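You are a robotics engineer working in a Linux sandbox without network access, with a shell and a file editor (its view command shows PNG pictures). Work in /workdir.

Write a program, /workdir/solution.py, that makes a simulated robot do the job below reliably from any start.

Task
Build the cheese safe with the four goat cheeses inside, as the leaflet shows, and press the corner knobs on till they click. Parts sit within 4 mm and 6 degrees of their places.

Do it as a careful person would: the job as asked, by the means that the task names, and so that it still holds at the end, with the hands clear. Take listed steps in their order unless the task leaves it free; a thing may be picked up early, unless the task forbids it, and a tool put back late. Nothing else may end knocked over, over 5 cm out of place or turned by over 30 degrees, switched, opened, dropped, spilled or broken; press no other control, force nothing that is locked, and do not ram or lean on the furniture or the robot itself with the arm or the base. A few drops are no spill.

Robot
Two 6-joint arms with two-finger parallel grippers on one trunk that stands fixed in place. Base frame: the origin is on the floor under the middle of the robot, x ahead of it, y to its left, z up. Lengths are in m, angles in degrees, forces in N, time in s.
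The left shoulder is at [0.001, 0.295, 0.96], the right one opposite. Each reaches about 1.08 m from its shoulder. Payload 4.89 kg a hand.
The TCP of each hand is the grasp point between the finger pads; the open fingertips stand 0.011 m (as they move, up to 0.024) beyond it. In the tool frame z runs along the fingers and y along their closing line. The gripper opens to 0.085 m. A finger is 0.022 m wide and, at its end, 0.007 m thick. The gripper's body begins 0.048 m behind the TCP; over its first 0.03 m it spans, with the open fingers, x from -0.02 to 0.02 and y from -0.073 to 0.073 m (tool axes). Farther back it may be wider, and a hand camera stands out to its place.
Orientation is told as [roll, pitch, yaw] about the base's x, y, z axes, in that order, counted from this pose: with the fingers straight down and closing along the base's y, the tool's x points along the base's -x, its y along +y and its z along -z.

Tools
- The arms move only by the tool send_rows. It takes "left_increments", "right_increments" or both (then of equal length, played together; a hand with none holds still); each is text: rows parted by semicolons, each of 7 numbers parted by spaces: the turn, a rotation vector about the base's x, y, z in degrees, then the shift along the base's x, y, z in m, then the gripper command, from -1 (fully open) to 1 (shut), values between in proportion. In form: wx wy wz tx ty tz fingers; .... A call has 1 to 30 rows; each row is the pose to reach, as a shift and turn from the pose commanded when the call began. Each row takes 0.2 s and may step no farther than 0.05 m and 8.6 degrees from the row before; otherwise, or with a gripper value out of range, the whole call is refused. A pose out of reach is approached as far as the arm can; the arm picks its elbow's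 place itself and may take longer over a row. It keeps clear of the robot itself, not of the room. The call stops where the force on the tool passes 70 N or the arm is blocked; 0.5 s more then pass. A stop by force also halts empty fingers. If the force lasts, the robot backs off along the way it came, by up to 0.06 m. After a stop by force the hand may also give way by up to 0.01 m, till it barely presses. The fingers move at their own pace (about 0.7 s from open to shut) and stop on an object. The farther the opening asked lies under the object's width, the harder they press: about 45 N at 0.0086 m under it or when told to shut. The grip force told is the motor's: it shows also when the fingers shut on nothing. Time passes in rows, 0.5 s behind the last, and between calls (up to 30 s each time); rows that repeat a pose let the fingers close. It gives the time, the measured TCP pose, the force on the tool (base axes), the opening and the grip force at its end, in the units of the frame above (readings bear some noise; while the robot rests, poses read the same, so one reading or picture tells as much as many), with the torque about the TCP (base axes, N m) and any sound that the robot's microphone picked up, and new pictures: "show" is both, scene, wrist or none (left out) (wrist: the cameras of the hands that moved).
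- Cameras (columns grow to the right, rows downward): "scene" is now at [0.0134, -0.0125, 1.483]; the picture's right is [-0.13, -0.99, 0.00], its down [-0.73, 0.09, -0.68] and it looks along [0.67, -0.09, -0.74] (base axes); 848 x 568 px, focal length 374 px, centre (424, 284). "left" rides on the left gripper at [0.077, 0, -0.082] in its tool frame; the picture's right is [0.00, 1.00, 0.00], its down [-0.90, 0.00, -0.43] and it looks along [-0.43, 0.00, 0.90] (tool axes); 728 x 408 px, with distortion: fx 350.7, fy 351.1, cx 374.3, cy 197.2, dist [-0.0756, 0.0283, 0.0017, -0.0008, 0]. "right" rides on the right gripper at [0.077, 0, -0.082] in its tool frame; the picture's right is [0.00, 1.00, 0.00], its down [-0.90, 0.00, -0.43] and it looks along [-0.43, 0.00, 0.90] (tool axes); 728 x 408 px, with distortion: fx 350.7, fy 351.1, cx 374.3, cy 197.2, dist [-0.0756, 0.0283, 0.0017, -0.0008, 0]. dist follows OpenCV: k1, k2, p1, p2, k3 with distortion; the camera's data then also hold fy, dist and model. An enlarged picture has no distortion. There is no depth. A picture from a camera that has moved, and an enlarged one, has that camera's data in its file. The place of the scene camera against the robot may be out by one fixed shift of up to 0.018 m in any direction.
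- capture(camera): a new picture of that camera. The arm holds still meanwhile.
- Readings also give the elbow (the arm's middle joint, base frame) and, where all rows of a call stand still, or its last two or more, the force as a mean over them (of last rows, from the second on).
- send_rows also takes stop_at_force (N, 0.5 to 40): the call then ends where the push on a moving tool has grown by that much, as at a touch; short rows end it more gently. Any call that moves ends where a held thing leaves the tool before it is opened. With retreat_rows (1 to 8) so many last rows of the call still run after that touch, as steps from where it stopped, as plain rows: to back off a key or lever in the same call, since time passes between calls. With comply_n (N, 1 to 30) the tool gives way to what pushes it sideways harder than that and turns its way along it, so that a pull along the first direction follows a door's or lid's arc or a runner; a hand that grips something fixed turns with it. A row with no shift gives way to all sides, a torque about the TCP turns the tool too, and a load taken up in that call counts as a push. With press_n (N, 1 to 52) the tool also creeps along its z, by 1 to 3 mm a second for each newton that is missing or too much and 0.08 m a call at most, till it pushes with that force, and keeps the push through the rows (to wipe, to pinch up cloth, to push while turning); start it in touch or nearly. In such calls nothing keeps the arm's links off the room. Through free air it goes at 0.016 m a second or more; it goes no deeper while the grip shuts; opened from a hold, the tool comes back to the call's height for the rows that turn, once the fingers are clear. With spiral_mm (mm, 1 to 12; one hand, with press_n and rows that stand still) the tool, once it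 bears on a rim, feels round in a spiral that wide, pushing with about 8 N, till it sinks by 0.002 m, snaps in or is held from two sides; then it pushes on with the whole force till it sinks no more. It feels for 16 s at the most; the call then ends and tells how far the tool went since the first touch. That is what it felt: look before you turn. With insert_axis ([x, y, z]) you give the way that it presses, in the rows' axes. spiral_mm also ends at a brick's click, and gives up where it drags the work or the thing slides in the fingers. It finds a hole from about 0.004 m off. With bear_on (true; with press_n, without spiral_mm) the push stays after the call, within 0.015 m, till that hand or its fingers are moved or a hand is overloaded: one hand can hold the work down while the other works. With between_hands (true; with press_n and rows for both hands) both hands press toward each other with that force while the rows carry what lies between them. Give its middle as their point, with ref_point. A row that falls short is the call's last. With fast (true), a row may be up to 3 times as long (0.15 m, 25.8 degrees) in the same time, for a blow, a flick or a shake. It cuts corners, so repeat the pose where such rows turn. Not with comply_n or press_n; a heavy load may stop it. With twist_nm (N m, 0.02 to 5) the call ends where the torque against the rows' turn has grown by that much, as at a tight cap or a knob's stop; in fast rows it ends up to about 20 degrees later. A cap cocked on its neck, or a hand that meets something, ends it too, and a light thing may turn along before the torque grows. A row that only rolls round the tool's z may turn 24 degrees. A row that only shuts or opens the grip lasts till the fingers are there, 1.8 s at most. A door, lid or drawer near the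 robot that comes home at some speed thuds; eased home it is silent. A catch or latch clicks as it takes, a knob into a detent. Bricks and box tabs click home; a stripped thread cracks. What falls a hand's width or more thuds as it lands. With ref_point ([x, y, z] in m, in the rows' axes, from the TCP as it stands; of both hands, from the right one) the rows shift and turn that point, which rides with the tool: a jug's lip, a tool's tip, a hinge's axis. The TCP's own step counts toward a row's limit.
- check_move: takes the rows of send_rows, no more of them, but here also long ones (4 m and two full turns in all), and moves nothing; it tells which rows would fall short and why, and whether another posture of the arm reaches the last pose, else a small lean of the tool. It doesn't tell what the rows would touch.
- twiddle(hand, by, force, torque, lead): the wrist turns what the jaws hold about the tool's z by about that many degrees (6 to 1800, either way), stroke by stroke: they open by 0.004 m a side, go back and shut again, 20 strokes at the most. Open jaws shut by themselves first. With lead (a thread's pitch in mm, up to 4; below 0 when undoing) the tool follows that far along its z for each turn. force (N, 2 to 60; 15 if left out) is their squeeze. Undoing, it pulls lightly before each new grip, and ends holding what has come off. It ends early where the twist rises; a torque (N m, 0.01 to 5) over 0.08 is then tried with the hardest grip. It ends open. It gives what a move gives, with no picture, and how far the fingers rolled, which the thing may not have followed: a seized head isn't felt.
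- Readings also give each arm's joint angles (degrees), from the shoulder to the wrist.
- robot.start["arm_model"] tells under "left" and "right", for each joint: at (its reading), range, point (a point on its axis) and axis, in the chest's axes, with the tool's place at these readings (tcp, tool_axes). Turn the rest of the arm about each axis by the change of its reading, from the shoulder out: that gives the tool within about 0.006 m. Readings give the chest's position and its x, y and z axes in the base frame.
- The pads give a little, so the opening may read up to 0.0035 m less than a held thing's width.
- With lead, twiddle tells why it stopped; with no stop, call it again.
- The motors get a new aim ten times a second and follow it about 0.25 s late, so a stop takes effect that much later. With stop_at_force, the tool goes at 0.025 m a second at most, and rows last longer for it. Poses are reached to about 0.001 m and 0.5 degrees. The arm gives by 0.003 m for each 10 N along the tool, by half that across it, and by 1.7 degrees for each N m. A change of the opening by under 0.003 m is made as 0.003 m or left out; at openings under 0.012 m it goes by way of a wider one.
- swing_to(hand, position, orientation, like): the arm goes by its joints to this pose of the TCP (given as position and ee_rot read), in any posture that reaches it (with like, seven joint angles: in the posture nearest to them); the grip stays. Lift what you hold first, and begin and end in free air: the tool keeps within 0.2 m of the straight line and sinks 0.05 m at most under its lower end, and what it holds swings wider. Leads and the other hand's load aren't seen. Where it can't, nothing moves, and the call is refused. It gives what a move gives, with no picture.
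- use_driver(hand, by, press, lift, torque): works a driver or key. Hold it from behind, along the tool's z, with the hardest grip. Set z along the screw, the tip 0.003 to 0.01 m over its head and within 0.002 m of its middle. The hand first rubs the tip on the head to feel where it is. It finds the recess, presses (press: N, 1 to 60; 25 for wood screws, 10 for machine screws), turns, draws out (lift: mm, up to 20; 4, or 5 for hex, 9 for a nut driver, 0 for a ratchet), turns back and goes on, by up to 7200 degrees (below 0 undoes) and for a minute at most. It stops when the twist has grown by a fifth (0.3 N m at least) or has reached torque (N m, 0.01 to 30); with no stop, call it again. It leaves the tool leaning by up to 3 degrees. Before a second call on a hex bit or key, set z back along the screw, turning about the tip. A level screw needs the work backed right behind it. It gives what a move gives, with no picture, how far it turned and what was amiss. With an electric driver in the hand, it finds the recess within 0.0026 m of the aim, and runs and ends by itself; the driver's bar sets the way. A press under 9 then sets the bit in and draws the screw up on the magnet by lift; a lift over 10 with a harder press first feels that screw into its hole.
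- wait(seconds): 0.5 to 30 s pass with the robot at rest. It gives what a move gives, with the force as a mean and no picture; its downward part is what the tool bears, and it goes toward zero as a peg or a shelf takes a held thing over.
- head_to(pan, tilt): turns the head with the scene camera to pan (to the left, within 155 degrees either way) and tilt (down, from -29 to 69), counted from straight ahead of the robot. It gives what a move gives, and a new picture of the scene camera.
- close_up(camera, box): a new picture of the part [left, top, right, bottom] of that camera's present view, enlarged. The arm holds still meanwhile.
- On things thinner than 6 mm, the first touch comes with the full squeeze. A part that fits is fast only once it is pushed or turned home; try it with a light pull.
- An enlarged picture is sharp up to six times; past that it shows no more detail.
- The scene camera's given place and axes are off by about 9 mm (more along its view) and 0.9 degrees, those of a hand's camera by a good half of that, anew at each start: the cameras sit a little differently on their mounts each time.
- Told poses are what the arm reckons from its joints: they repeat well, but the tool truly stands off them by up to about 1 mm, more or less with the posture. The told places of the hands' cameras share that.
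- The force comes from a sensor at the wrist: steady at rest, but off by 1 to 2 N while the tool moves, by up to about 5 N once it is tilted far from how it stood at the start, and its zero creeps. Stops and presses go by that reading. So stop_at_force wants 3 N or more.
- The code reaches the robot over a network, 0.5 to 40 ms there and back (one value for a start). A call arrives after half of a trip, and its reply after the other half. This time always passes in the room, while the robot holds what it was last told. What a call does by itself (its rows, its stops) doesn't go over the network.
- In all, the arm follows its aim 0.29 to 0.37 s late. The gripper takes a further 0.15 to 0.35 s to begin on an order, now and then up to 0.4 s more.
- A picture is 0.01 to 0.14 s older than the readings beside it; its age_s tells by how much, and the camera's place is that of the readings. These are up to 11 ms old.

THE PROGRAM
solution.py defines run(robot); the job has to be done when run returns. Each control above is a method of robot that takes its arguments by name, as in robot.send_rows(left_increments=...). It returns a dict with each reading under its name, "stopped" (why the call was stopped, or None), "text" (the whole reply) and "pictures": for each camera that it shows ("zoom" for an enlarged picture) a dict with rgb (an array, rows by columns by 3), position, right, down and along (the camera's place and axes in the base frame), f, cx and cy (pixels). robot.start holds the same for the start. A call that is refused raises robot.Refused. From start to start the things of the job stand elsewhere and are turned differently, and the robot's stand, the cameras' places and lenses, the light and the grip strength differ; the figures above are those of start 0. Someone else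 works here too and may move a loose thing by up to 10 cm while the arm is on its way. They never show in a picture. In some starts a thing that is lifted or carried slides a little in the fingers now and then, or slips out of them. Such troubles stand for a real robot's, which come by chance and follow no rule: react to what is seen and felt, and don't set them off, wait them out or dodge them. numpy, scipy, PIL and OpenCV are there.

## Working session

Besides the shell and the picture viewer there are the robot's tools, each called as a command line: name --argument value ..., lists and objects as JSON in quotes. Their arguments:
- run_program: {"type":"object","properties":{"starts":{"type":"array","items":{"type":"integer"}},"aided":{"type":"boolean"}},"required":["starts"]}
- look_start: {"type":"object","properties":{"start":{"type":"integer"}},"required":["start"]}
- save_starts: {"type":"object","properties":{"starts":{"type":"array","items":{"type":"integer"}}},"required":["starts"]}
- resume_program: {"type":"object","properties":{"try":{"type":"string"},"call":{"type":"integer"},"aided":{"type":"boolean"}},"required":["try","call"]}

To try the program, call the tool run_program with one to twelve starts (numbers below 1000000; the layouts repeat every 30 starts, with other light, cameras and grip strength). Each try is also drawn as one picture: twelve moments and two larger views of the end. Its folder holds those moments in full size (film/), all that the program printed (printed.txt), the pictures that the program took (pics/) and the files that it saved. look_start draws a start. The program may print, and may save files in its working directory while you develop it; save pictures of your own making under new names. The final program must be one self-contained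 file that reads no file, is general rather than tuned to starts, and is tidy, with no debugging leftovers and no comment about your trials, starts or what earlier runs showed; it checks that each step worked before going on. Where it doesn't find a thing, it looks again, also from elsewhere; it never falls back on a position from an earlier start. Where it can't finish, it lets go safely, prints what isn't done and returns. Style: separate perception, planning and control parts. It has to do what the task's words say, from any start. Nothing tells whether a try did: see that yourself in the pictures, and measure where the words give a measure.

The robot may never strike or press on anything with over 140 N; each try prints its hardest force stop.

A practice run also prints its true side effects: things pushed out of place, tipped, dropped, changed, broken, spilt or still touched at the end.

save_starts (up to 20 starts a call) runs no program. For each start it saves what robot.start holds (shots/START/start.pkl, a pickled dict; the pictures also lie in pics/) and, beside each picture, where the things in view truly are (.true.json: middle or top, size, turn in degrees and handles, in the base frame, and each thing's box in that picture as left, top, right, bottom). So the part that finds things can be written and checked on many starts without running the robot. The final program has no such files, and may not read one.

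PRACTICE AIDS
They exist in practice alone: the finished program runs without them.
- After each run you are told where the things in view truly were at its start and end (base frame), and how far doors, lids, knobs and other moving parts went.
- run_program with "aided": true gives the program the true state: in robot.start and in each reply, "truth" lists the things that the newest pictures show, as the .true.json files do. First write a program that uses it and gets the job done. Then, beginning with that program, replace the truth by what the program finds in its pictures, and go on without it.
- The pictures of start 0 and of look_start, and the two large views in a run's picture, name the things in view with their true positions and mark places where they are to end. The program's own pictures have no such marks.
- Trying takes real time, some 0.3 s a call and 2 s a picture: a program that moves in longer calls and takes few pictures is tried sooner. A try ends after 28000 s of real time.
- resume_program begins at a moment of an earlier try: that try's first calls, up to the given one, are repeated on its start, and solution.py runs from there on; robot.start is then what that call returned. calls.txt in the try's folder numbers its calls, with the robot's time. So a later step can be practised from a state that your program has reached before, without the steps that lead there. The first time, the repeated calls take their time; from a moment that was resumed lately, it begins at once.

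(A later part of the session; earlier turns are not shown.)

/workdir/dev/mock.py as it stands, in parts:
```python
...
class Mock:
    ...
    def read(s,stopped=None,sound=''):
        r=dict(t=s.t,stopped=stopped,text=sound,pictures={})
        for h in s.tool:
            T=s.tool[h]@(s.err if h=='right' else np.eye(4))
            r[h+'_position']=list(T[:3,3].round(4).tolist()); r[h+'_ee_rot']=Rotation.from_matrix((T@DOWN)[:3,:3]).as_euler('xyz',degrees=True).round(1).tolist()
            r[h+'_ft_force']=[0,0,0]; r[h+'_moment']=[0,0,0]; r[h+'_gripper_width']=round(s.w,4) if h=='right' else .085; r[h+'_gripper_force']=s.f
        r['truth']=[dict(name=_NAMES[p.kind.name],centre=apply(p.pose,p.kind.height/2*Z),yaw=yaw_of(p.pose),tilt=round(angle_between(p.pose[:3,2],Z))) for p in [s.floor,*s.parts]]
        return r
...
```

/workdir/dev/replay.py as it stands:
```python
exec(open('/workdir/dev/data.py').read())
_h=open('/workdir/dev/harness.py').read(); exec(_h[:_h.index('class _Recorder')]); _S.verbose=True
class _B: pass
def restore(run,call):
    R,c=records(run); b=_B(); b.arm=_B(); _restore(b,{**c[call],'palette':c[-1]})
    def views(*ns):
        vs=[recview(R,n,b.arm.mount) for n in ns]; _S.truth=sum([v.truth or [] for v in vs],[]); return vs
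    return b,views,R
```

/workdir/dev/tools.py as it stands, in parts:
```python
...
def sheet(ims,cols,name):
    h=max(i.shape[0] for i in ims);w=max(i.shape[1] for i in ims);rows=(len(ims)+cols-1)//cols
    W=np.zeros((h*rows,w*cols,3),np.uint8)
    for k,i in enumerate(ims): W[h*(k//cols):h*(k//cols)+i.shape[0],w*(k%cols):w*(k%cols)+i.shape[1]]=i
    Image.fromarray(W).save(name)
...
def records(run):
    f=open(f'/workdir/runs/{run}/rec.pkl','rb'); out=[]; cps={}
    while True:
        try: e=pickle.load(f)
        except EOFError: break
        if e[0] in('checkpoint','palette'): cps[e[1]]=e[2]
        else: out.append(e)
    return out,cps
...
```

```bash
cd /workdir; cp dev/final_027.py solution.py; export OMP_NUM_THREADS=1 OPENBLAS_NUM_THREADS=1; grep -h ZOOM runs/029_start427/log.txt | cut -c1-420 | head -3; grep -h "held .*panel" runs/029*/log.txt; cat > /tmp/c.py <<'EOF'
exec(open('/workdir/dev/replay.py').read())
ims=[]
for s in (427,401,411,413,338):
    R,c=records(f'029_start{s}')
    for n in sorted(c):
        if n>1000 and 'panel' in c[n]['kind']:
            im=cv2.imdecode(R[n-1000][2]['pictures']['zoom']['rgb'],1); print(s,n,im.shape); ims.append(cv2.resize(im,None,fx=400/im.shape[0],fy=400/im.shape[0],interpolation=cv2.INTER_AREA))
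sheet(ims,5,'/tmp/z.png')
EOF
python /tmp/c.py | tr '\n' ';'
```

```text
ZOOM 72 post 1 [397.3094 147.571 ] [554.8917 301.8629] (568, 848, 3) {'position': array([ 0.0121, -0.015 ,  1.4822]), 'right': array([-0.1519, -0.9884,  0.0001]), 'down': array([-0.7329,  0.1126, -0.671 ]), 'along': array([ 0.6632, -0.1019, -0.7415]), 'f': 1554.2, 'cx': 234.1, 'cy': 505.3, 'age_s': 0.034}
ZOOM 75 post 1 [396.9626 146.347 ] [553.3311 302.0046] (568, 848, 3) {'position': array([ 0.0124, -0.0151,  1.4822]), 'right': array([-0.1518, -0.9884,  0.    ]), 'down': array([-0.733 ,  0.1126, -0.6708]), 'along': array([ 0.663 , -0.1019, -0.7416]), 'f': 1534.3, 'cx': 240.1, 'cy': 502.5, 'age_s': 0.039}
ZOOM 78 post 1 [397.0362 143.955 ] [554.5553 301.9533] (568, 848, 3) {'position': array([ 0.0124, -0.0151,  1.4822]), 'right': array([-0.1518, -0.9884,  0.    ]), 'down': array([-0.733 ,  0.1126, -0.6708]), 'along': array([ 0.663 , -0.1019, -0.7416]), 'f': 1514.9, 'cx': 238.9, 'cy': 506.9, 'age_s': 0.037}
 held gauze panel q 0.91/838 vs grip (-0.3 -0.1 -0.2 mm; -0.0 0.0 -0.1) err(-0.4 -0.3 0.2; yaw -0.1 tilt 0)
 held gauze panel q 0.92/837 vs grip (-0.1 -0.1 -0.2 mm; -0.0 0.1 -0.0) err(-0.7 -0.2 0.5; yaw -0.0 tilt 0)
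 held gauze panel q 0.88/824 vs grip (0.1 -0.3 -0.1 mm; 0.0 -0.0 -0.1) err(-0.3 -0.7 0.8; yaw 0.0 tilt 0)
 held front panel q 0.85/913 vs grip (1.0 -0.2 -0.2 mm; 0.0 -0.3 -0.1) err(0.4 4.7 0.1; yaw -0.1 tilt 0)
 held gauze panel q 0.94/722 vs grip (0.3 0.1 -0.1 mm; -0.0 0.1 -0.1) err(-1.1 -0.8 -0.1; yaw -0.1 tilt 0)
 held gauze panel q 0.94/717 vs grip (0.3 -0.1 -0.1 mm; -0.0 0.1 -0.1) err(-0.9 -1.2 0.7; yaw -0.1 tilt 0)
 held gauze panel q 0.95/727 vs grip (0.1 -0.0 0.3 mm; 0.0 -0.1 -0.1) err(1.2 -0.9 0.8; yaw 0.1 tilt 0)
 held front panel q 0.92/836 vs grip (0.5 0.1 0.1 mm; 0.0 -0.0 -0.0) err(1.1 4.0 -0.0; yaw -0.0 tilt 0)
 held gauze panel q 0.94/1254 vs grip (-0.0 -0.1 -0.0 mm; -0.1 -0.1 0.1) err(-0.3 0.7 -0.1; yaw -0.3 tilt 0)
 held gauze panel q 0.97/1251 vs grip (0.1 -0.0 0.0 mm; -0.1 0.0 0.0) err(-0.2 1.1 -0.8; yaw -0.4 tilt 0)
 held gauze panel q 0.95/1258 vs grip (-0.0 -0.0 0.1 mm; -0.1 -0.1 0.1) err(-0.4 -0.4 0.4; yaw -0.3 tilt 0)
 held front panel q 0.86/1021 vs grip (0.1 0.2 0.0 mm; 0.0 -0.1 0.0) err(0.1 4.3 -0.0; yaw -0.4 tilt 0)
 held gauze panel q 0.95/722 vs grip (-0.7 -0.0 -0.5 mm; -0.0 0.1 0.1) err(0.1 0.3 0.8; yaw 0.2 tilt 0)
 held gauze panel q 0.95/706 vs grip (-0.8 0.2 -0.2 mm; -0.0 0.1 -0.1) err(0.6 -0.5 0.9; yaw -0.1 tilt 0)
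 held gauze panel q 0.98/724 vs grip (0.1 0.1 -0.6 mm; 0.0 -0.1 -0.0) err(-0.2 0.4 0.2; yaw 0.2 tilt 0)
 held front panel q 0.94/818 vs grip (0.2 0.0 -0.4 mm; 0.1 0.0 -0.0) err(0.0 5.4 -0.5; yaw 0.1 tilt 0)
 held gauze panel q 0.90/1208 vs grip (0.0 -0.1 -0.1 mm; -0.0 0.1 -0.1) err(0.2 0.2 0.7; yaw -0.4 tilt 0)
 held gauze panel q 0.89/1221 vs grip (-0.3 -0.3 -0.4 mm; -0.1 0.1 -0.1) err(0.6 -0.1 0.5; yaw -0.2 tilt 0)
 held gauze panel q 0.86/1220 vs grip (-0.5 -0.2 -0.3 mm; -0.1 0.1 -0.1) err(-0.1 -0.1 0.3; yaw -0.5 tilt 0)
 held front panel q 0.84/1339 vs grip (-0.5 0.2 0.0 mm; 0.1 0.1 -0.0) err(0.0 5.2 0.6; yaw -0.2 tilt 0)
427 1119 (568, 848, 3);427 1129 (568, 848, 3);427 1139 (568, 848, 3);427 1149 (568, 848, 3);401 1113 (568, 848, 3);401 1123 (568, 848, 3);401 1133 (568, 848, 3);401 1143 (568, 848, 3);411 1112 (568, 848, 3);411 1122 (568, 848, 3);411 1132 (568, 848, 3);411 1142 (568, 848, 3);413 1113 (568, 848, 3);413 1123 (568, 848, 3);413 1133 (568, 848, 3);413 1143 (568, 848, 3);338 1115 (568, 848, 3);338 1125 (568, 848, 3);338 1153 (568, 848, 3);338 1165 (568, 848, 3);
```

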